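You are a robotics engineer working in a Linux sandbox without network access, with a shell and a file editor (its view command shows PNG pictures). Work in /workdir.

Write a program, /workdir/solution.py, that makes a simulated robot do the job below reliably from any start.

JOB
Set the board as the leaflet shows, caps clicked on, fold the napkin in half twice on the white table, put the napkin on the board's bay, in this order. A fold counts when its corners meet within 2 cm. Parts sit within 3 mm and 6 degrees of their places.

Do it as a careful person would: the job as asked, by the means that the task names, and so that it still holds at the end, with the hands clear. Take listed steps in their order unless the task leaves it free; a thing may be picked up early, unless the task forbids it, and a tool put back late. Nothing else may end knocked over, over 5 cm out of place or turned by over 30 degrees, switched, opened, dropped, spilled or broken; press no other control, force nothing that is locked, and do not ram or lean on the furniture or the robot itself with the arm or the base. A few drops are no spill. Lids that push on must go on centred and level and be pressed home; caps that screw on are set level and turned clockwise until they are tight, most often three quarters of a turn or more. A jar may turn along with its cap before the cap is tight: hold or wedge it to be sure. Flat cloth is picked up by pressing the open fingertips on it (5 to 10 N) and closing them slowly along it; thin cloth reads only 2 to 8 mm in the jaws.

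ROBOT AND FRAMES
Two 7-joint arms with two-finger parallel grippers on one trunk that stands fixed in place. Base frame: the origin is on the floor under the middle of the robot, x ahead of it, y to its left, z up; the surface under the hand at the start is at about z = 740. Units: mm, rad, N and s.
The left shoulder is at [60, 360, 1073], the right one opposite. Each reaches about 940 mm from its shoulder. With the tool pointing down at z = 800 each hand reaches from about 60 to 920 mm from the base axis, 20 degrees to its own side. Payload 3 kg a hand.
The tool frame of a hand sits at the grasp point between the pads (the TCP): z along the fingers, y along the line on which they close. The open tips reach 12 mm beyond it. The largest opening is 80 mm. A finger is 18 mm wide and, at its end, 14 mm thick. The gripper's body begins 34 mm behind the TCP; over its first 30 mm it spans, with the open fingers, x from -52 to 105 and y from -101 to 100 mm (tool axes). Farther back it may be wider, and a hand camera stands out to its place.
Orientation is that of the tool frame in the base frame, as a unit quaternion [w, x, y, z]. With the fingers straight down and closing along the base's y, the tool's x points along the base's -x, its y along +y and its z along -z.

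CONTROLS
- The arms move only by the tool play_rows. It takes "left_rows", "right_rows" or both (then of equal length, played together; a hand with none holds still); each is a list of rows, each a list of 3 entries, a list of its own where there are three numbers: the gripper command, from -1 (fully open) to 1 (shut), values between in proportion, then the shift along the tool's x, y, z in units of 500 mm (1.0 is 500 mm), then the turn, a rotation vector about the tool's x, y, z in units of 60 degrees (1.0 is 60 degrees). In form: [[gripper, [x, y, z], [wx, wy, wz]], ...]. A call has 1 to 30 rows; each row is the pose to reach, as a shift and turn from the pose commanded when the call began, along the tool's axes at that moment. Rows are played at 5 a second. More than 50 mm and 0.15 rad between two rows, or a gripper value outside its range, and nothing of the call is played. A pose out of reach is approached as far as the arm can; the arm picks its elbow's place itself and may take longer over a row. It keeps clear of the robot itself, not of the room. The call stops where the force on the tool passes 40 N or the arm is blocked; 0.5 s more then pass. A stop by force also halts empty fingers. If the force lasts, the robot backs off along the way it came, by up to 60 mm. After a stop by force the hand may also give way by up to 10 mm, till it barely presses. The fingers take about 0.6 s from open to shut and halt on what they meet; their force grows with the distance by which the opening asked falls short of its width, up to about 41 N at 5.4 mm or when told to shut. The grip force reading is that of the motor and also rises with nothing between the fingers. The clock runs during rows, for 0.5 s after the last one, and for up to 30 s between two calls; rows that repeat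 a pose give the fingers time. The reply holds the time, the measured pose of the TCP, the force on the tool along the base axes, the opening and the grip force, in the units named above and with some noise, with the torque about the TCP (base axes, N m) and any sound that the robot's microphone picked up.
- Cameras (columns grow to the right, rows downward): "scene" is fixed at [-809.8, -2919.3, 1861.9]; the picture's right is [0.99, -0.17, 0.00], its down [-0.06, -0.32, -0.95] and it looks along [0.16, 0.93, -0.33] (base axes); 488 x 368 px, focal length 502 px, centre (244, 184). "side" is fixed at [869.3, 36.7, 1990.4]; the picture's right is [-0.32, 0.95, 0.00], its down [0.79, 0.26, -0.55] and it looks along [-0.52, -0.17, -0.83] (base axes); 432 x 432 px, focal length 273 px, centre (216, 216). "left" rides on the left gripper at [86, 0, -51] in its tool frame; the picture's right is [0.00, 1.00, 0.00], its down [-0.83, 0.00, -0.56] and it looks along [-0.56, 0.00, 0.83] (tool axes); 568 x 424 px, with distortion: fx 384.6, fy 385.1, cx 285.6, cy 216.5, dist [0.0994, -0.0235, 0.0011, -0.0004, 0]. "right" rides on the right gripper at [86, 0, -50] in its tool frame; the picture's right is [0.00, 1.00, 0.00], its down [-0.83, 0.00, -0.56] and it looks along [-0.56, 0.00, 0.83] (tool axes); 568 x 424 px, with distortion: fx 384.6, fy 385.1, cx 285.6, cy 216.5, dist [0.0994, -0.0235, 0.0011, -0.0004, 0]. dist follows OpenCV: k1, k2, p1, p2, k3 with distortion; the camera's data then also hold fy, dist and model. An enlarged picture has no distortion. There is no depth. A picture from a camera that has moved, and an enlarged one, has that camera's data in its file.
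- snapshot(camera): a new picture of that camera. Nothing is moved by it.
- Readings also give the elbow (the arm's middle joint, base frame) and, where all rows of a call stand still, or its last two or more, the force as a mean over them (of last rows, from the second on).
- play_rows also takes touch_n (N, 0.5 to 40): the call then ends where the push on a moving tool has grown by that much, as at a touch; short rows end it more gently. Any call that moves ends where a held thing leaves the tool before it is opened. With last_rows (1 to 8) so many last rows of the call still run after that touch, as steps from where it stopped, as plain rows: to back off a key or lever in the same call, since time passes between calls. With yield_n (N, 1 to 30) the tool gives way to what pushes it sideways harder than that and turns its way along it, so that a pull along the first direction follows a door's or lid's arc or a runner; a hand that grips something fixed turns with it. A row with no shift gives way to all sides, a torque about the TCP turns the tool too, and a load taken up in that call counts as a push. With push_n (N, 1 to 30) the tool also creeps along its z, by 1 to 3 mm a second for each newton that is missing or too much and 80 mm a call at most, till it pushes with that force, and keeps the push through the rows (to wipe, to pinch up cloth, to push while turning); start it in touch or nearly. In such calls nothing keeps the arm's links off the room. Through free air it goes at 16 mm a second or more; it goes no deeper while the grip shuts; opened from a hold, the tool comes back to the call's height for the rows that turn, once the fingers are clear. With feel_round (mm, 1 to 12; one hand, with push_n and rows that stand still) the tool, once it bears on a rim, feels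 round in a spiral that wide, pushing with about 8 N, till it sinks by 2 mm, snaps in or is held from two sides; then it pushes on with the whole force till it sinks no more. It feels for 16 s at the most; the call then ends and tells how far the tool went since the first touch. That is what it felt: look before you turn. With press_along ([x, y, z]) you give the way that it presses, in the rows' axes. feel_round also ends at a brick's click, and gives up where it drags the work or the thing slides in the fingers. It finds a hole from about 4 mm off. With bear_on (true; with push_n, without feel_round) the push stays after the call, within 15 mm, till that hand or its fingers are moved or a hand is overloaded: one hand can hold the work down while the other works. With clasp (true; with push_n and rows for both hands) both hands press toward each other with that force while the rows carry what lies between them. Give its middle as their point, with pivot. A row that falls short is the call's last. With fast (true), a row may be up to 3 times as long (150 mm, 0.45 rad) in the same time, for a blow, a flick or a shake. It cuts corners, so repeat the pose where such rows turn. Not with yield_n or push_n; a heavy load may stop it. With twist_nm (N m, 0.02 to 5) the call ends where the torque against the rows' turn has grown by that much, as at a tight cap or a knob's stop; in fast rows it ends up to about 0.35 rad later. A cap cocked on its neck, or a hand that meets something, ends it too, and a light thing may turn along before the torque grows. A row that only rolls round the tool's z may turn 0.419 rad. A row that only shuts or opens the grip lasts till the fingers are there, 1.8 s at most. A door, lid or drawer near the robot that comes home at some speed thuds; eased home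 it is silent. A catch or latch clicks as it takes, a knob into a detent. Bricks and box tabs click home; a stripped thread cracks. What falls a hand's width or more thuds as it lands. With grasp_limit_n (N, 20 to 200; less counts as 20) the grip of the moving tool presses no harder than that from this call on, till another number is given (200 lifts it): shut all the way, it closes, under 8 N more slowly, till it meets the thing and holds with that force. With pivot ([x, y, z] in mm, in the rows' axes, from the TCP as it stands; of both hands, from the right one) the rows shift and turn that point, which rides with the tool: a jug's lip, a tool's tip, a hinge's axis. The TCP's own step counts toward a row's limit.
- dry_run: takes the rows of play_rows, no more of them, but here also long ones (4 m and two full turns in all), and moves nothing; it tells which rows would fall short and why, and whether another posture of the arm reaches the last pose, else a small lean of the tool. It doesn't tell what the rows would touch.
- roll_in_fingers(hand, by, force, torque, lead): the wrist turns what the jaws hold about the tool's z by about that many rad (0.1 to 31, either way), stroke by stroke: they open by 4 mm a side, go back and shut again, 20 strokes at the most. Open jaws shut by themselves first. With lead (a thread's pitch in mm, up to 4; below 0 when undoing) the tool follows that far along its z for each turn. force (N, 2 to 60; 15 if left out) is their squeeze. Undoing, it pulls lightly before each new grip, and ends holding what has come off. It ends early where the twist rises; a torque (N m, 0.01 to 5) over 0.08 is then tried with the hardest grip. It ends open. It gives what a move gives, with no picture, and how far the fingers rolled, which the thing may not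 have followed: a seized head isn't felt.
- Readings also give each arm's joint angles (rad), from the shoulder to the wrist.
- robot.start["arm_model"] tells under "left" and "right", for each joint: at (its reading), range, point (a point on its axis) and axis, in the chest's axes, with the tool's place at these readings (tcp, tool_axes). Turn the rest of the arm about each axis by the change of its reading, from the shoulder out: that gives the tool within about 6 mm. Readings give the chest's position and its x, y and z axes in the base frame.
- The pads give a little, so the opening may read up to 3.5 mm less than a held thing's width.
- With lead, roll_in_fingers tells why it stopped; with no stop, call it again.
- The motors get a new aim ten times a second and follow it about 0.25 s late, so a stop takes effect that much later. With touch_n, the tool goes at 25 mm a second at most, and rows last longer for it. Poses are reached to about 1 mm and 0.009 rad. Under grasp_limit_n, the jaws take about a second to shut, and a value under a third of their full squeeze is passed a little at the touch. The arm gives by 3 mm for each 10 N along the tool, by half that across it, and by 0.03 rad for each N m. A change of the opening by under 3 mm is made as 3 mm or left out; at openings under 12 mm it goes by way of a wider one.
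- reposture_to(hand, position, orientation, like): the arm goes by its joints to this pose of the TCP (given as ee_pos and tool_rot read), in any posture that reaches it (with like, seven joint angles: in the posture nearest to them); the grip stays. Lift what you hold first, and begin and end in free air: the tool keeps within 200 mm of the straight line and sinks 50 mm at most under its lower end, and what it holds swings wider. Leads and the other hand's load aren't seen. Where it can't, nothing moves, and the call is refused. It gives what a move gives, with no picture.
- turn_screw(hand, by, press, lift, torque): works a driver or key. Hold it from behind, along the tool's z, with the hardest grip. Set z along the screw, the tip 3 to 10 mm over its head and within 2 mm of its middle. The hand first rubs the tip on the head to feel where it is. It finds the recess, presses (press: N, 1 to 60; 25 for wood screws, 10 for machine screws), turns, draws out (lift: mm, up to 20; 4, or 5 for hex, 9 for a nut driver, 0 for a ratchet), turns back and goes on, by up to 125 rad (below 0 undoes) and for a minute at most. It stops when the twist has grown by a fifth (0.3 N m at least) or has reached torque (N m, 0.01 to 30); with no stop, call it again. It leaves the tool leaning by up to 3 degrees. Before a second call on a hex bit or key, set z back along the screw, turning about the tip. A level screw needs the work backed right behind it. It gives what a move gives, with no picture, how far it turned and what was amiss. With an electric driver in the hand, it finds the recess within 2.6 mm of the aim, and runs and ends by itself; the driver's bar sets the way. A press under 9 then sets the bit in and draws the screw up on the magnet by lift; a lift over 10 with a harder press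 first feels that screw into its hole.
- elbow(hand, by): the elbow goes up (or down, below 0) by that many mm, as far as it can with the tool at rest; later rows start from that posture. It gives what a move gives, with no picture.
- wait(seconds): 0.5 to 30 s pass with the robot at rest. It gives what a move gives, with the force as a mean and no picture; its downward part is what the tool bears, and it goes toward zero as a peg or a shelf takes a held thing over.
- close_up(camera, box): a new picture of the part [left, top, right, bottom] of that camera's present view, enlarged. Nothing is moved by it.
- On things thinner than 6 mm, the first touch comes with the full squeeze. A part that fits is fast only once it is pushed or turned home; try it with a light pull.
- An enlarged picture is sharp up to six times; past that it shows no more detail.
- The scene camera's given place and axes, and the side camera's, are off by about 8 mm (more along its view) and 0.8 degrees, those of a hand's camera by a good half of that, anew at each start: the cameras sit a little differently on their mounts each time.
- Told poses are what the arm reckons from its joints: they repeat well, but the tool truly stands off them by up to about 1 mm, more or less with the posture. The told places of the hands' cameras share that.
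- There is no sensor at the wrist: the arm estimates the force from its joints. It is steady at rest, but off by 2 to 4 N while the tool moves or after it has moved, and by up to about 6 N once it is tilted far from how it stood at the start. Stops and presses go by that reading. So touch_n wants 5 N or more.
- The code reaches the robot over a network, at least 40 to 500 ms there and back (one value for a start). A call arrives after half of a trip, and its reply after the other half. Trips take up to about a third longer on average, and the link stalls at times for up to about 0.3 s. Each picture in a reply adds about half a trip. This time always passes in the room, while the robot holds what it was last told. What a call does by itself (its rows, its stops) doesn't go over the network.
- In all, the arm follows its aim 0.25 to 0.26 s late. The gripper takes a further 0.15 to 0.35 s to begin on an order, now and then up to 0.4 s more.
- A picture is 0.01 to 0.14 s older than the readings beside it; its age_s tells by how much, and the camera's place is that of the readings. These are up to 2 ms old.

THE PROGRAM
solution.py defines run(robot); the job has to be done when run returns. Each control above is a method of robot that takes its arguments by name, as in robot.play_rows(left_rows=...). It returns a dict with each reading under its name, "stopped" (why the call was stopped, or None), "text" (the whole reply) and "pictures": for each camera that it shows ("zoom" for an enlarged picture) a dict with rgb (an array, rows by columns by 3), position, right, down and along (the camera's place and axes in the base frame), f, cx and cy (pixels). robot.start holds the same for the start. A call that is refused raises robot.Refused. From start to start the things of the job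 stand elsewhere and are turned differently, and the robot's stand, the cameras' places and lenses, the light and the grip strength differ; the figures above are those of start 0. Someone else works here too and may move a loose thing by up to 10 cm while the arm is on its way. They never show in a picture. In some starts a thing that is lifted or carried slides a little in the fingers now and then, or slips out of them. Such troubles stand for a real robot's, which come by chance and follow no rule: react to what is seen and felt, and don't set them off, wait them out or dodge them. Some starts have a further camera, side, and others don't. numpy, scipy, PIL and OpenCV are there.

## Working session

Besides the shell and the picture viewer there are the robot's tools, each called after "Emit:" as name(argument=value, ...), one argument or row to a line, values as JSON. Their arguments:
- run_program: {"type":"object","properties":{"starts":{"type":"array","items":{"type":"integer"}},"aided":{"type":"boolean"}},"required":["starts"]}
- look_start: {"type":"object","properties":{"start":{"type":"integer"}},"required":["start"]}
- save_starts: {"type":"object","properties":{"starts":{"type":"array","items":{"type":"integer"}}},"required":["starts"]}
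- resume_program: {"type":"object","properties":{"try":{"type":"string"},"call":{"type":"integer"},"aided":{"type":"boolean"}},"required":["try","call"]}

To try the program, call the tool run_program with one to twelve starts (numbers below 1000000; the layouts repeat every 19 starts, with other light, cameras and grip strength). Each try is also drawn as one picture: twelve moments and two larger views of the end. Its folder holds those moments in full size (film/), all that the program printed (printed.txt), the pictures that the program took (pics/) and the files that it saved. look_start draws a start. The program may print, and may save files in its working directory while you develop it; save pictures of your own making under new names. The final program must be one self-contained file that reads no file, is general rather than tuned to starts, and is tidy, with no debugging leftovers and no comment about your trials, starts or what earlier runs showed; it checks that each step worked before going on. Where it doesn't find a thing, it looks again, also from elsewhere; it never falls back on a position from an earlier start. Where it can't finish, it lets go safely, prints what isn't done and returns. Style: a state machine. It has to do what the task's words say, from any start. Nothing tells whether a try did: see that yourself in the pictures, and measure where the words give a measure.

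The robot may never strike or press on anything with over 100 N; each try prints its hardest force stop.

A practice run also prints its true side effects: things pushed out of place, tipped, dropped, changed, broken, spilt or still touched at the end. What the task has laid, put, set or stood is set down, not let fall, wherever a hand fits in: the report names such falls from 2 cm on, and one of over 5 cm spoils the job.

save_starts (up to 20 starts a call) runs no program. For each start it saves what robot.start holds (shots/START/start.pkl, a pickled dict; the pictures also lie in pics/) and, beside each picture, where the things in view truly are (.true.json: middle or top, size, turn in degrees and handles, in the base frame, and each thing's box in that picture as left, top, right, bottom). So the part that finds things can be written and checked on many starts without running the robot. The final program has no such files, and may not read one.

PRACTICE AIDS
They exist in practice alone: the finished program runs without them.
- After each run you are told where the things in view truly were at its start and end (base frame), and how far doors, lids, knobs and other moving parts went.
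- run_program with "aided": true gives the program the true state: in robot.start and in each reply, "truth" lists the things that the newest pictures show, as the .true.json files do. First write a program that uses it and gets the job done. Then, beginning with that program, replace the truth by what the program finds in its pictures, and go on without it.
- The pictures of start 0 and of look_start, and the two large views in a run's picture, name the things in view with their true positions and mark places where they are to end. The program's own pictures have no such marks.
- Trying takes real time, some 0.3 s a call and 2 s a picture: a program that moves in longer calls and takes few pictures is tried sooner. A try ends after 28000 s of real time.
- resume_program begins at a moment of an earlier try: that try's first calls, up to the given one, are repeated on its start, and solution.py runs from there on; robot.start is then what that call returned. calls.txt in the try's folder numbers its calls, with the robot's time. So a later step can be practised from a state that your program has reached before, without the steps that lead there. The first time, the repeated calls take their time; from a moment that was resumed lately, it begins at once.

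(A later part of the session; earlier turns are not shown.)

```bash
cd /workdir; ls; wc -l src/*; cat build.sh
```

```text
align.pkl
all_truth.txt
base0.py
base1.py
bt.py
build.sh
c1.py
c2.py
cal0.py
cl.py
core.py
cp.py
cs.py
cv.py
debug.py
dev.py
ds.py
e1.py
ed.py
exp.py
exp2.py
exp3.py
exp4.py
exp5.py
exp6.py
exp7.py
exp8.py
exp9.py
exp_cloth.py
h_cloth.py
h_mix.py
h_track.py
h_var.py
lay.py
layouts.pkl
lg.sh
mklay.py
mont.py
mounts.pkl
par.py
pics
ps.py
ps2.py
runs
shots
sn.py
solution.py
src
src_v2
src_v3
src_v4
src_v5
src_v6
src_v7
st.sh
start0
t1.py
t10.py
t11.py
t12.py
t13.py
t14.py
t15.py
t16.py
t17.py
t18.py
t19.py
t2.py
t20.py
t21.py
t22.py
t23.py
t24.py
t25.py
t26.py
t27.py
t28.py
t29.py
t3.py
t30.py
t31.py
t32.py
t33.py
t34.py
t35.py
t36.py
t37.py
t4.py
t5.py
t6.py
t7.py
t8.py
t9.py
t_cal.py
t_col.py
t_det.py
t_fit.py
t_ring.py
v
vl.py
zm.py
   58 src/00_head.py
  197 src/10_arms.py
   91 src/20_view.py
  160 src/30_board.py
  326 src/40_parts.py
  140 src/50_room.py
   65 src/60_cloth.py
  180 src/70_work.py
  523 src/75_setting.py
  188 src/80_folding.py
   54 src/90_job.py
 1982 total
#!/bin/bash
# build.sh final | build.sh [hook files]
cd /workdir; cat src/*.py > core.py
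if [ "$1" = final ]; then cp core.py solution.py; else
python - "$@" <<'P'
import sys,re
s=open('core.py').read(); names=''.join('return self.%s\n'%n for n in set(re.findall(r'return self\.(\w+)\n',s)))
open('solution.py','w').write(s+'\nSOURCE = %r\n'%names+open('debug.py').read()+''.join(open(f).read() for f in sys.argv[1:]))
P
fi; python -c "import solution"
```

```bash
cd /workdir; cat src/00_head.py src/10_arms.py src/20_view.py
```

```text
"""Set a martini board as its leaflet shows, fold a napkin twice and lay it in the board's bay.

Lengths are in mm and angles in degrees, in the robot's base frame unless said otherwise.
"""
from collections import Counter
from dataclasses import dataclass

import cv2
import numpy as np
from scipy.optimize import least_squares
from scipy.spatial.transform import Rotation

TABLE = 740.0
UP = np.array([0.0, 0.0, 1.0])


def vec(*values):
    return np.array(values, float)


def norm(v):
    return np.linalg.norm(v, axis=-1)


def unit(v):
    return v / np.maximum(norm(v), 1e-9)[..., None]


def turn(axis, degrees):
    return Rotation.from_euler(axis, degrees, degrees=True).as_matrix()


def heading(v):
    return float(np.degrees(np.arctan2(v[1], v[0])))


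def level(degrees):
    """The level unit vector with that heading."""
    return turn("z", degrees)[:, 0]


def circle(axis, radius):
    """Points on a circle round an axis through the origin."""
    return radius * np.array([level(angle)[:2] for angle in range(0, 360, 20)]) @ np.linalg.svd(axis[None])[2][1:]


def grid(*axes):
    return np.stack(np.meshgrid(*axes, indexing="ij"), -1).reshape(-1, len(axes))


def span(reach, step):
    return np.arange(-reach, reach + step / 2, step)


class Failed(Exception):
    """A step did not work."""


# ---------------------------------------------------------------- the arms
#
# A pose is (x, y, z, yaw, tilt, roll) of the grasp point. With all angles zero the fingers point
# down and close along y, the camera towards the robot; a positive tilt lowers the camera.

HANDS = ("right", "left")
SHOULDERS = {"right": vec(60, -360, 1073), "left": vec(60, 360, 1073)}
YAW_RANGE = {"right": (-105, 190), "left": (-190, 105)}     # from the arm's own heading
PARKED = {"right": vec(420, -580, 1040, 0, 0, 0), "left": vec(420, 580, 1040, 0, 0, 0)}
DOWN = np.diag([-1.0, 1.0, -1.0])
CAMERA = vec(86, 0, -50)
CAMERA_SLANT = 34.0
OPEN = 80.0
STRETCH = (215.0, 712.0)


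class Dropped(Failed):
    """What the hand held has left it."""


def pose_of(point, yaw=0.0, tilt=0.0, roll=0.0):
    return vec(*point, yaw, tilt, roll)


def axes_of(pose):
    return Rotation.from_euler("ZYX", [pose[3], -pose[4], pose[5]], degrees=True).as_matrix() @ DOWN


def shifted(pose, shift):
    return pose + vec(*shift, 0, 0, 0)


def at_height(pose, z):
    return vec(*pose[:2], z, *pose[3:])


def other(hand):
    return HANDS[1 - HANDS.index(hand)]


def arm_heading(hand, point):
    return heading(point[:2] - SHOULDERS[hand][:2])


def stretch(hand, pose):
    """The distance from the shoulder to the wrist."""
    fingers = axes_of(pose)[:, 2]
    flange = pose[:3] - 207 * fingers - SHOULDERS[hand]
    along = flange @ fingers
    return float(np.hypot(along, norm(flange - along * fingers) - 88))


def strain(hand, pose, margin):
    """By how much the arm is stretched or folded too far, with a margin."""
    length = stretch(hand, pose)
    return max(0.0, length + margin - STRETCH[1], STRETCH[0] + margin - length)


def within_reach(hand, pose):
    """The pose, drawn back towards the shoulder as far as the arm's length demands."""
    return shifted(pose, -1.1 * max(0.0, stretch(hand, pose) - STRETCH[1]) * level(arm_heading(hand, pose)))


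def camera_pose(point, height, yaw, tilt):
    """The pose in which the hand's camera looks at a point from that height over it."""
    eye = point + height * (UP - np.tan(np.radians(CAMERA_SLANT + tilt - 4)) * level(yaw))
    return pose_of(eye - axes_of(pose_of(eye, yaw, tilt)) @ CAMERA, yaw, tilt)


def nearer_hand(point):
    return "left" if point[1] > 0 else "right"


def free_yaws(hand, point):
    return arm_heading(hand, point) + np.arange(*YAW_RANGE[hand], 5)


def in_steps(starts, paths, step, swing=7.5):
    """Cut paths of equally many poses into equally many rows; also tells each row's goal."""
    fine, goals, last = {hand: [] for hand in paths}, [], dict(starts)
    for i in range(len(next(iter(paths.values())))):
        changes = {hand: path[i] - last[hand] for hand, path in paths.items()}
        count = int(np.ceil(max(max(norm(c[:3]) / step, norm(c[3:]) / swing, 0.1) for c in changes.values())))
        for hand, change in changes.items():
            fine[hand] += [last[hand] + change * (k + 1) / count for k in range(count)]
            last[hand] = paths[hand][i]
        goals += [i] * count
    return fine, goals


class Arms:
    """The robot's controls in terms of poses."""

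    def __init__(self, robot):
        self.robot = robot
        self.reading = robot.start
        self.yaws = {hand: 0.0 for hand in HANDS}
        self.openings = {hand: OPEN for hand in HANDS}
        self.clicked = False

    def pose(self, hand):
        w, x, y, z = self.reading[f"{hand}_tool_rot"]
        axes = Rotation.from_quat([x, y, z, w]).as_matrix()
        yaw, pitch, roll = Rotation.from_matrix(axes @ DOWN).as_euler("ZYX", degrees=True)
        self.yaws[hand] += (yaw - self.yaws[hand] + 180) % 360 - 180
        return pose_of(self.reading[f"{hand}_ee_pos"], self.yaws[hand], -pitch, roll)

    def width(self, hand):
        return self.reading[f"{hand}_grip_width"]

    def squeeze(self, hand):
        return self.reading[f"{hand}_gripper_force"]

    def twist(self, hand):
        """How far the upper arm or the forearm is turned; they drift, and in the end run out of range."""
        joints = self.reading[f"{hand}_joint angles"]
        return max(abs(joints[2]), abs(joints[4]))

    def untwist(self, hand, pose):
        """Go to a pose by the joints, into the arm's plain posture."""
        x, y, z, w = Rotation.from_matrix(axes_of(pose)).as_quat().tolist()
        self.reading = self.robot.reposture_to(hand=hand, position=pose[:3].tolist(), orientation=[w, x, y, z],
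                                               like=[0, -0.3, 0, 2.5, 0, 1, 0])
        self.yaws[hand] = pose[3]

    def rows(self, hand, poses, openings=None):
        now = self.pose(hand)
        axes = axes_of(now)
        openings = [self.openings[hand]] * len(poses) if openings is None else openings
        return [[float(1 - 2 * opening / OPEN), (axes.T @ (pose[:3] - now[:3]) / 500).tolist(),
                 (Rotation.from_matrix(axes.T @ axes_of(pose)).as_rotvec() / np.radians(60)).tolist()]
                for pose, opening in zip(poses, openings)]

    def play(self, rows, **options):
        """Play rows for some hands; returns why they stopped, or an empty text."""
        self.reading = self.robot.play_rows(**{f"{hand}_rows": r for hand, r in rows.items()}, **options)
        self.clicked |= any(sound in str(self.reading.get("heard")) for sound in ("snap", "click"))
        return self.reading["stopped"] or ""

    def follow(self, paths, step=45.0, cloth=False, **options):
        """Move the hands through their lists of poses together; returns whether a touch ended it."""
        for _ in range(40):
            fine, goals = in_steps({hand: self.pose(hand) for hand in paths}, paths, step)
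            count = min(len(goals), 24)
            stop = self.play({hand: self.rows(hand, poses[:count]) for hand, poses in fine.items()}, **options)
            if "left the tool" in stop:
                if not cloth:
                    raise Dropped("it slipped out of the fingers")
                hand = next(iter(paths))
                count = int(np.argmin(norm(np.array(fine[hand][:count])[:, :3] - self.pose(hand)[:3]))) + 1
            elif "passed its limit" in stop or "blocked" in stop:
                raise Failed(f"the arm met something ({stop})")
            elif stop:
                return True
            elif "out of reach" in self.reading["text"]:
                for hand, poses in fine.items():
                    miss = self.pose(hand) - poses[count - 1]
                    if norm(miss[:3]) > 8 or norm(miss[3:]) > 5:
                        raise Failed(f"the {hand} hand cannot reach its goal")
            if count == len(goals):
                return False
            paths = {hand: path[goals[count]:] for hand, path in paths.items()}
        raise Failed("the move does not come to its end")

    def move(self, hand, *poses, **options):
        return self.follow({hand: poses}, **options)

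    def grip(self, hands, *openings, **options):
        """Open or shut the fingers through the given openings, with the hands at rest."""
        hands = [hands] if isinstance(hands, str) else hands
        rows = [[float(1 - 2 * opening / OPEN), [0, 0, 0], [0, 0, 0]] for opening in openings]
        self.openings.update({hand: openings[-1] for hand in hands})
        return self.play({hand: rows for hand in hands}, **options)

    def grip_pushing(self, hands, force, *openings):
        """The same while pushing down; it is taken up again where a jolt has stopped it."""
        for _ in range(4):
            if "passed its limit" not in self.grip(hands, *openings, push_n=force, grasp_limit_n=200):
                return

    def settle(self, hand):
        self.grip(hand, *[self.openings[hand]] * 2)

    def shift(self, hand, shift, **options):
        return self.move(hand, shifted(self.pose(hand), shift), **options)

    def can_follow(self, hand, poses):
        coarse = in_steps({hand: self.pose(hand)}, {hand: poses}, 400, 80)[0][hand]
        try:
            return "short" not in self.robot.dry_run(**{f"{hand}_rows": self.rows(hand, coarse)})["text"]
        except self.robot.Refused:
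            return False

    def picture(self, hand):
        return self.robot.snapshot(camera=hand)["pictures"][hand]


# ---------------------------------------------------------------- pictures

class View:
    """A hand camera's picture, with the camera's mounting error taken out.

    mount: shift along the camera's axes (mm), turn about them (mrad), focal error (per mille).
    """

    def __init__(self, picture, mount):
        self.picture = picture
        self.rgb = picture["rgb"].astype(np.float32)
        self.height, self.width = self.rgb.shape[:2]
        u, _, vt = np.linalg.svd(np.stack([picture[k] for k in ("right", "down", "along")], 1))
        self.told_axes = u @ vt
        self.remount(mount)
        self.slopes = {}

    def remount(self, mount):
        p = self.picture
        self.eye = p["position"] + self.told_axes @ mount[:3]
        self.axes = self.told_axes @ Rotation.from_rotvec(mount[3:6] / 1000).as_matrix()
        self.focal = vec(p["f"], p.get("fy", p["f"])) * (1 + mount[6] / 1000)

    def project(self, points):
        local = (points - self.eye) @ self.axes
        depth = np.maximum(local[..., 2], 1.0)
        x, y = local[..., 0] / depth, local[..., 1] / depth
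        if "dist" in self.picture:
            k1, k2, p1, p2, k3 = self.picture["dist"]
            rr = np.minimum(x * x + y * y, 2.0)
            k = 1 + rr * (k1 + rr * (k2 + rr * k3))
            x, y = (x * k + 2 * p1 * x * y + p2 * (rr + 2 * x * x),
                    y * k + p1 * (rr + 2 * y * y) + 2 * p2 * x * y)
        return np.stack([x, y], -1) * self.focal + vec(self.picture["cx"], self.picture["cy"])

    def shows(self, pixels):
        """Which pixels lie inside the picture and clear of the open fingers."""
        u, v = pixels[..., 0], pixels[..., 1]
        inside = (u > 3) & (u < self.width - 4) & (v > 3) & (v < self.height - 4)
        x = (u - self.picture["cx"]) / self.focal[0]
        y = (v - self.picture["cy"]) / self.focal[1]
        return inside & ~((y > 0.27) & (abs(x) > 0.27))

    def scale(self, point):
        """Pixels per mm at a point."""
        return self.focal[0] / max((point - self.eye) @ self.axes[:, 2], 1.0)

    def normals(self, points, tangents):
        """Where points of a curve fall in the picture, and the curve's normals there."""
        pixels = self.project(points)
        along = unit(self.project(points + 0.2 * tangents) - pixels)
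        return pixels, np.stack([along[..., 1], -along[..., 0]], -1)

    def slopes_at(self, blur):
        """The picture's slopes along the columns and the rows, and their usual size round each pixel."""
        blur = round(1.25 ** round(np.log(max(blur, 0.8)) / np.log(1.25)), 1)
        if blur not in self.slopes:
            soft = cv2.GaussianBlur(np.log(self.rgb + 30), (0, 0), blur)
            du, dv = (cv2.Sobel(soft, cv2.CV_32F, *d, scale=blur / 8) for d in ((1, 0), (0, 1)))
            usual, window = np.log(norm(np.dstack([du, dv])) + 1e-3), (2 * int(15 * blur) + 1,) * 2
            self.slopes[blur] = du, dv, np.exp(cv2.blur(cv2.blur(usual, window), window))
        return self.slopes[blur]

    def edge_strength(self, points, tangents, blur, relative=False):
        """How clear an edge runs along each point of a curve (0 to 1), and which points are in view.

        With relative, it is weighed against what is round it, so that a faint edge on a plain ground counts.
        """
        pixels, normals = self.normals(points, tangents)
        du, dv, usual = self.slopes_at(blur)
        du, dv = sample(du, pixels), sample(dv, pixels)
        across = norm(du * normals[..., :1] + dv * normals[..., 1:])
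        along = norm(du * normals[..., 1:] - dv * normals[..., :1])
        clear = np.maximum(across - along, 0)
        seen = self.shows(pixels)
        return seen * clear / (clear + (3 * sample(usual, pixels) + 0.01 if relative else 0.1)), seen

    def flat(self, image, xs, ys, z):
        """An image of this view laid on the level plane z (rows along x), and where it is valid."""
        pixels = self.project(grid(xs, ys, [z]).reshape(len(xs), len(ys), 3))
        return sample(image, pixels), self.shows(pixels)


def sample(image, pixels):
    """The image's values at pixels given in an array of any shape."""
    flat = pixels.reshape(-1, 2).astype(np.float32)
    rows = np.resize(flat, (len(flat) // 1024 + 1, 1024, 2))
    values = cv2.remap(image, rows, None, cv2.INTER_LINEAR, borderMode=cv2.BORDER_REPLICATE)
    return values.reshape(-1, *image.shape[2:])[:len(flat)].reshape(pixels.shape[:-1] + image.shape[2:])
```

```bash
cd /workdir; cat src/40_parts.py
```

```text
# ---------------------------------------------------------------- the parts

# Colours after white balance: ranges of hue, saturation and value.
COLOURS = {
    "copper": [((3, 22), (0.54, 1), (0.04, 2))],
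    "olive": [((62, 78), (0.42, 1), (0.08, 0.9))],
    "liquid": [((47, 66), (0.12, 0.36), (0.5, 1.3))],
    "green": [((80, 165), (0.2, 1), (0.08, 0.9))],
    "gold": [((34, 50), (0.5, 1), (0.12, 2)), ((36, 85), (0.15, 1), (1.1, 2.5))],
    "wood": [((17, 32), (0.3, 0.68), (0.15, 1.05))],
    "black": [((-60, 300), (0, 0.22), (0, 0.55))],
    "red": [((-25, 2), (0.25, 1), (0.06, 1.2))],
}


@dataclass
class Part:
    """A solid of revolution, measured from the middle of its foot."""
    name: str
    profile: list       # (radius, height) up its outside
    rings: list         # (radius, height) of the circles that show as edges
    patches: list       # (colour, height, radius) of discs that show that colour from above
    grip_height: float
    host: str = ""      # the part that takes it, if not a recess of the board
    seat_z: float = RECESS_FLOOR        # height of its foot when it is home
    depth: float = 8.5                  # how far it sinks into its seat
    click_force: float = 0.0
    clear: bool = False
    least_match: float = 0.28           # below this, what a close picture shows is not the part
    slants: tuple = (0.0,)              # by how much its axis rises when it lies

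    @property
    def height(self):
        return self.profile[-1][1]

    @property
    def radius(self):
        return max(r for r, _ in self.profile)

    @property
    def grip_width(self):
        return 2 * self.radius_at(self.grip_height)

    @property
    def steady(self):
        """The lean from which it surely comes back to stand."""
        return 0.55 * np.degrees(np.arctan2(self.profile[0][0], 0.55 * self.height))

    def radius_at(self, height):
        radii, heights = np.transpose(self.profile)
        return np.interp(height, heights, radii, left=0, right=0)

    def resting(self, axis):
        """The place with that axis in which it touches the level 0, with its middle over the origin."""
        radii, heights = np.transpose(self.profile)
        rise = (radii * norm(axis[:2]) - (heights - self.height / 2) * axis[2]).max()
        return Place(rise * UP - self.height / 2 * axis, axis)

    def resting_places(self, headings):
        lying = [turn("z", a) @ turn("y", -slant)[:, 0] for a in headings for slant in self.slants]
        return [self.resting(axis) for axis in [UP] + [-UP] * (self.height < 3 * self.radius) + lying]


@dataclass
class Place:
    """Where a part's foot is, and which way its top points."""
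    foot: np.ndarray
    axis: np.ndarray

    def point(self, height):
        return self.foot + height * self.axis

    @property
    def upright(self):
        return self.axis[2] > 0.99


# In the leaflet's order.
PARTS = {part.name: part for part in [
    Part("cup", [(26, 0), (28, 42)], [(25.3, 0.5), (27.9, 42), (26.4, 42)], [("copper", 42, 24)], 26,
         slants=(2.7,)),
    Part("carafe", [(20.3, 0), (20.3, 47), (8.5, 67), (8.5, 88)], [(20.4, 2), (18.5, 45.5), (8.4, 88), (6.5, 88)],
         [("liquid", 44.5, 16)], 78, host="cup", seat_z=RECESS_FLOOR + 4, depth=38, clear=True),
    Part("stopper", [(5, 0), (6, 2), (6, 12), (11, 12.1), (11, 22), (9, 24)],
         [(5.3, 0.4), (11, 12.1), (11, 22), (9, 24)], [("wood", 23, 9)], 20,
         host="carafe", seat_z=RECESS_FLOOR + 81, depth=12, click_force=26, least_match=0.2,
         slants=(0.0, 26.3)),
    Part("glass", [(27, 0), (27, 2), (3.5, 8), (3.5, 55), (19, 65), (29, 87), (29, 112)],
         [(28.7, 112.2), (27.5, 112.2), (26.8, 1)], [], 93, clear=True),
    Part("dish", [(21.6, 0), (21.6, 6), (24, 27)], [(23.9, 27), (20.6, 0.6)], [("olive", 20, 13)], 24),
    Part("atomiser", [(10.3, 0), (10.3, 58), (7.5, 58.1), (7.5, 67), (5, 67.1), (5, 77)],
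         [(10.3, 0), (10.3, 14.4), (10.3, 46.4), (10.3, 57.4), (7.5, 58.1), (7.5, 65.9), (5, 75.9)],
         [("gold", 70, 4), ("green", 54, 10)], 49),
    Part("cap", [(10.4, 0), (10.4, 23), (9.4, 24)], [(8.2, 0), (10.4, 0.8), (10.4, 23.5), (9.4, 24.5)],
         [("gold", 22, 9)], 19, host="atomiser", seat_z=RECESS_FLOOR + 58, depth=19, click_force=15),
]}


def colour_mask(view, white, colour):
    hsv = cv2.cvtColor(np.float32(cv2.GaussianBlur(view.rgb, (0, 0), 0.8) / white), cv2.COLOR_RGB2HSV)
    hsv[..., 0] = (hsv[..., 0] + 60) % 360 - 60
    masks = [cv2.inRange(hsv, *map(tuple, np.float64(ranges).T)) for ranges in COLOURS[colour]]
    return np.float32(np.any(masks, 0))


def table_colour(views, board):
    """The colour in which a camera shows the white table round the board."""
    colours = []
    for view in views:
        points, tangents, outline = board_edges(board, view.eye)
        pixels = view.project(to_base(board, (points + 14 * np.cross(tangents, UP))[outline]))
        colours.append(sample(view.rgb, pixels)[view.shows(pixels)])
    colours = np.concatenate(colours)
    return np.median(colours[colours[:, 1] >= np.median(colours[:, 1])], 0)


def contour(part, foot, axis, eye):
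    """Points and tangents of the part's edges and outline as seen from eye, relative to its foot."""
    rise = (eye - foot) @ axis
    flat = eye - foot - rise * axis
    front = unit(flat + vec(1e-6, 2e-6, 0))
    side = np.cross(axis, front)
    points, tangents = [], []
    for radius, height in part.rings:
        angles = np.linspace(0, 2 * np.pi, int(20 + 1.5 * radius), endpoint=False)[:, None]
        outward = np.cos(angles) * front + np.sin(angles) * side
        points.append(radius * outward + height * axis)
        tangents.append(np.cross(axis, outward))
    for (r0, h0), (r1, h1) in zip(part.profile, part.profile[1:]):
        cosine = (r0 + (r1 - r0) / (h1 - h0) * (rise - h0)) / max(norm(flat), 1e-6)
        count = int((h1 - h0) * norm(flat) / norm(eye - foot) / (3 if part.clear else 2))
        if abs(cosine) < 0.9 and count:
            for sign in (-1, 1):
                outward = cosine * front + sign * np.sqrt(1 - cosine ** 2) * side
                start, end = r0 * outward + h0 * axis, r1 * outward + h1 * axis
                points.append(start + (np.arange(count)[:, None] + 0.5) / count * (end - start))
                tangents.append(np.tile(unit(end - start), (count, 1)))
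    points, tangents = np.concatenate(points), np.concatenate(tangents)
    if part.clear:
        return points, tangents
    rays = points[:, None] + unit(eye - foot - points)[:, None] * np.geomspace(1, 80, 24)[:, None]
    heights = rays @ axis
    hidden = (norm(rays - heights[..., None] * axis) < part.radius_at(heights) - 0.3).any(1)
    return points[~hidden], tangents[~hidden]


def match(view, part, foot, axis, shifts, blur):
    """How well the part's contour matches the picture for each shift of it; blur is in mm."""
    points, tangents = (a[::1 + len(a) // 400] for a in contour(part, foot, axis, view.eye))
    pixels_per_mm = view.scale(foot + axis * part.height / 2)
    strength, seen = view.edge_strength(foot + shifts[:, None] + points, tangents, blur * pixels_per_mm)
    return strength.sum(1) / np.maximum(seen.sum(1), 0.6 * len(points))


def coverage(view, part, place, shifts=np.zeros((1, 3)), blur=0.3, most=400):
    """A stricter match, to tell a part from other things: it is high only if every piece of the contour shows."""
    points, tangents = contour(part, place.foot, place.axis, view.eye)
    pixels, pixels_per_mm = view.project(place.foot + points), view.scale(place.point(part.height / 2))
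    size = 0.2 * np.hypot(part.height, 2 * part.radius) * pixels_per_mm
    pieces = np.unique(np.round((pixels - pixels.mean(0)) / size), axis=0, return_inverse=True)[1].ravel()
    used = np.argsort(pieces, kind="stable")[::1 + len(points) // most]
    members = np.float32(pieces[used, None] == np.unique(pieces[used]))
    strength, _ = view.edge_strength(place.foot + shifts[:, None] + points[used], tangents[used],
                                     blur * pixels_per_mm, relative=True)
    weights = np.minimum(np.bincount(pieces), 6)[np.unique(pieces[used])]
    return np.exp(np.log(strength @ members / members.sum(0) + 0.02) @ weights / weights.sum()) - 0.02


def fit_place(view, part, foot, axis=UP, reach=6.0, finest=0.1):
    """Slide the part's contour over the table to where it matches best. Returns the foot and the match."""
    while True:
        step = reach / 6
        shifts = grid(span(reach, step), span(reach, step), [0])
        scores = match(view, part, foot, axis, shifts, max(0.6 * step, 0.2))
        foot = foot + shifts[scores.argmax()]
        if step <= finest:
            return foot, float(scores.max())
        reach = 1.8 * step


def fit_pose(views, part, foot, axis, shifts, turns, pivot, doubt=0.02):
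    """Move the part's contour to where it matches the pictures best.

    It may be shifted by about each of the vectors in shifts, and turned round pivot by about each of the
    rotation vectors in turns (degrees); doubt is the loss in match that going so far costs.
    Returns the foot, the axis and the match.
    """
    moves = np.array([[*shift, 0, 0, 0] for shift in shifts] + [[0, 0, 0, *np.radians(t)] for t in turns])
    noise = np.random.default_rng(0).standard_normal((14, 300, len(moves)))
    noise[:, 0] = 0
    mean, spread = np.zeros(len(moves)), np.eye(len(moves))

    def moved(amounts, points):
        change = np.atleast_2d(amounts @ moves)
        turned = Rotation.from_rotvec(change[:, 3:]).as_matrix()
        return pivot + change[:, None, :3] + (points - pivot) @ turned.transpose(0, 2, 1), turned

    for draws in noise:
        trials = mean + draws @ spread.T
        (there,), (turned,) = moved(mean, foot[None])
        scores = 0.0
        for view in views:
            points, tangents = contour(part, there[0], turned @ axis, view.eye)
            placed, turnings = moved(trials, foot + points @ turned)
            pixels = view.project(placed)
            blur = min(6.0, 0.3 * np.median(norm(pixels - pixels[0])))
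            strength, seen = view.edge_strength(placed, tangents @ turned @ turnings.transpose(0, 2, 1), blur)
            scores = scores + strength.sum(1) / max(seen[0].sum(), 0.3 * len(points)) / len(views)
        best = trials[np.argsort(doubt * (trials ** 2).sum(1) - scores)[:30]]
        spread = np.linalg.cholesky(0.7 * np.cov(best.T) + 0.3 * spread @ spread.T)
        mean = best.mean(0)
    (there,), (turned,) = moved(mean, foot[None])
    return there[0], turned @ axis, float(scores[0])


def disc(radius, step):
    offsets = grid(span(np.ceil(radius / step) * step, step), span(np.ceil(radius / step) * step, step))
    inside = np.float32(norm(offsets) <= radius)
    side = int(np.sqrt(len(inside)))
    return inside.reshape(side, side) / inside.sum()


def likeness(view, white, part, xs, ys, z):
    """For each place on a grid: how much a part standing there at height z agrees with the picture's colours."""
    step = xs[1] - xs[0]
    if not part.patches:
        radius, height = np.mean(part.rings[:2], 0)
        shade = np.log(view.rgb[..., 1] + 10)
        width = 2 * int(max(2, 1.5 * view.focal[0] / (view.eye[2] - z - height))) + 1
        lines = cv2.morphologyEx(shade, cv2.MORPH_BLACKHAT, np.ones((width, width)))
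        lines, valid = view.flat(cv2.dilate(np.tanh(5 * lines), np.ones((3, 3))), xs, ys, z + height)
        angles = np.linspace(0, 2 * np.pi, 200)
        half = int(radius / step) + 2
        ring = np.zeros((2 * half + 1, 2 * half + 1), np.float32)
        ring[tuple(np.int32(np.round(half + radius / step * vec(np.cos(angles), np.sin(angles)))))] = 1
        lines = lines * valid
        return cv2.filter2D(lines, -1, ring / ring.sum()) - cv2.filter2D(lines, -1, disc(radius + 10, step))
    score = 1.0
    for (colour, height, radius), least in zip(part.patches, (0, 0.1)):
        mask, valid = view.flat(colour_mask(view, white, colour), xs, ys, z + height)
        mask = mask * valid
        share = cv2.filter2D(mask, -1, disc(radius, step))
        around = cv2.filter2D(mask, -1, disc(2 * part.radius + 20, step))
        score = score * np.maximum(share - around, least)
    return score ** (1 / len(part.patches))


def sightings(view, white, part, xs, ys, z=TABLE):
    """Likely places of a standing part in one picture, as (score, foot)."""
    scores = cv2.GaussianBlur(np.float32(likeness(view, white, part, xs, ys, z)), (0, 0), 0.7)
    found = []
    while len(found) < 5 and scores.max() > 0.12:
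        i, j = np.unravel_index(scores.argmax(), scores.shape)
        foot, fit = fit_place(view, part, vec(xs[i], ys[j], z), reach=9.0, finest=0.5)
        found.append((float(scores[i, j]) * fit, foot))
        cv2.circle(scores, (int(j), int(i)), 8, 0, -1)
    return found


def tint(views, white, part, spots):
    """How much of its own colours the pictures show of a part that stands or lies on these spots (0 to 1)."""
    if not part.patches:
        return np.ones(len(spots))
    discs = [(min(part.radius, part.height / 2), max(part.radius, part.height / 2))]
    discs += [(height, part.radius) for _, height, _ in part.patches]
    shares = []
    for view in views:
        mask = np.max([colour_mask(view, white, colour) for colour, _, _ in part.patches], 0)
        if part.patches[0][0] == "wood":
            yellow = np.maximum(view.rgb @ np.float32(vec(0, 1, -1) / white), 0)
            mask = mask * (cv2.blur(yellow, (5, 5)) > 1.4 * cv2.blur(yellow, (121, 121)))
        sizes = [2 + 2 * int(0.7 * radius * view.scale(spots.mean(0))) for _, radius in discs]
        shares.append([sample(cv2.blur(mask, (size, size)), view.project(spots + height * UP))
                       for size, (height, _) in zip(sizes, discs)])
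    return np.minimum(5 * np.min(shares, 0).max(0), 1)


def settled(part, place, board):
    """The place as it must be if the part rests freely on the table or the board; None if it does not."""
    middle = place.point(part.height / 2)
    rest = max(part.resting_places([heading(place.axis)]), key=lambda rest: rest.axis @ place.axis)
    rest = Place(rest.foot + vec(*middle[:2], ground(board, middle)), rest.axis)
    alike = rest.axis @ place.axis > (0.99 if part.height > 25 else 0.97)
    return rest if alike and norm(rest.point(part.height / 2) - middle) < 4 else None


def right_way_round(view, cap, place):
    """Evidence that the cap points as believed: its shut end looks plain, its mouth does not."""
    mouth_shows = (view.eye - place.foot) @ place.axis < 0
    end = place.point(0 if mouth_shows else cap.height)
    offsets = np.concatenate([circle(place.axis, radius) for radius in (2, 4, 6, 8, 8.7)])
    shade = sample(np.log(view.rgb[..., :2].sum(2) + 20), view.project(end + offsets))
    low, high = np.percentile(shade - offsets @ np.linalg.lstsq(offsets, shade, rcond=1e-6)[0], (10, 85))
    return min(high - low - 0.38, 0.3) * (1 if mouth_shows else -1)


def scan(views, white, part, board, near, reach):
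    """Likely places of a part that may stand or lie anywhere near a point, as (match, place), best first."""
    step = max(2.5, part.radius / 5)
    spots = vec(*near[:2], 0) + grid(span(reach, step), span(reach, step), [0])
    spots[:, 2] = ground(board, spots)
    tints = tint(views, white, part, spots) * (in_board_axes(board, spots) > TABLE_CORNER).all(1)
    tints[norm(spots - on_board(board, *RECESSES["atomiser"][:2])) < 12] = 0    # that hole looks like a small part
    spots, tints = spots[tints > 0.3], tints[tints > 0.3]
    rough = []
    for tile in np.unique(spots[:, :2] // 70, axis=0):
        inside = (spots[:, :2] // 70 == tile).all(1)
        middle = spots[inside].mean(0)
        for rest in part.resting_places(range(0, 360, 15)):
            place, shifts = Place(middle + rest.foot, rest.axis), spots[inside] - middle
            scores = tints[inside] * np.mean([coverage(v, part, place, shifts, 0.55 * step, 60) for v in views], 0)
            rough.append((scores.max(), Place(spots[inside][scores.argmax()] + rest.foot, rest.axis)))
    rough.sort(key=lambda guess: -guess[0])
    tried, found = [], []
    for _, place in rough:
        middle = place.point(part.height / 2)
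        if len(tried) < 14 and not any(norm(middle - m) < part.radius and place.axis @ a > 0.8 for m, a in tried):
            tried.append((middle, place.axis))
            turns = np.linalg.svd(place.axis[None])[2][1:] * 8
            foot, axis, _ = fit_pose(views, part, place.foot, place.axis, np.eye(3) * 3, turns, middle, 0.004)
            score = np.mean([coverage(view, part, Place(foot, axis)) for view in views])
            rest = settled(part, Place(foot, axis), board)
            found.append((score, rest) if rest else (0.8 * score, Place(foot, axis)))
    return sorted(found, key=lambda guess: -guess[0])
```

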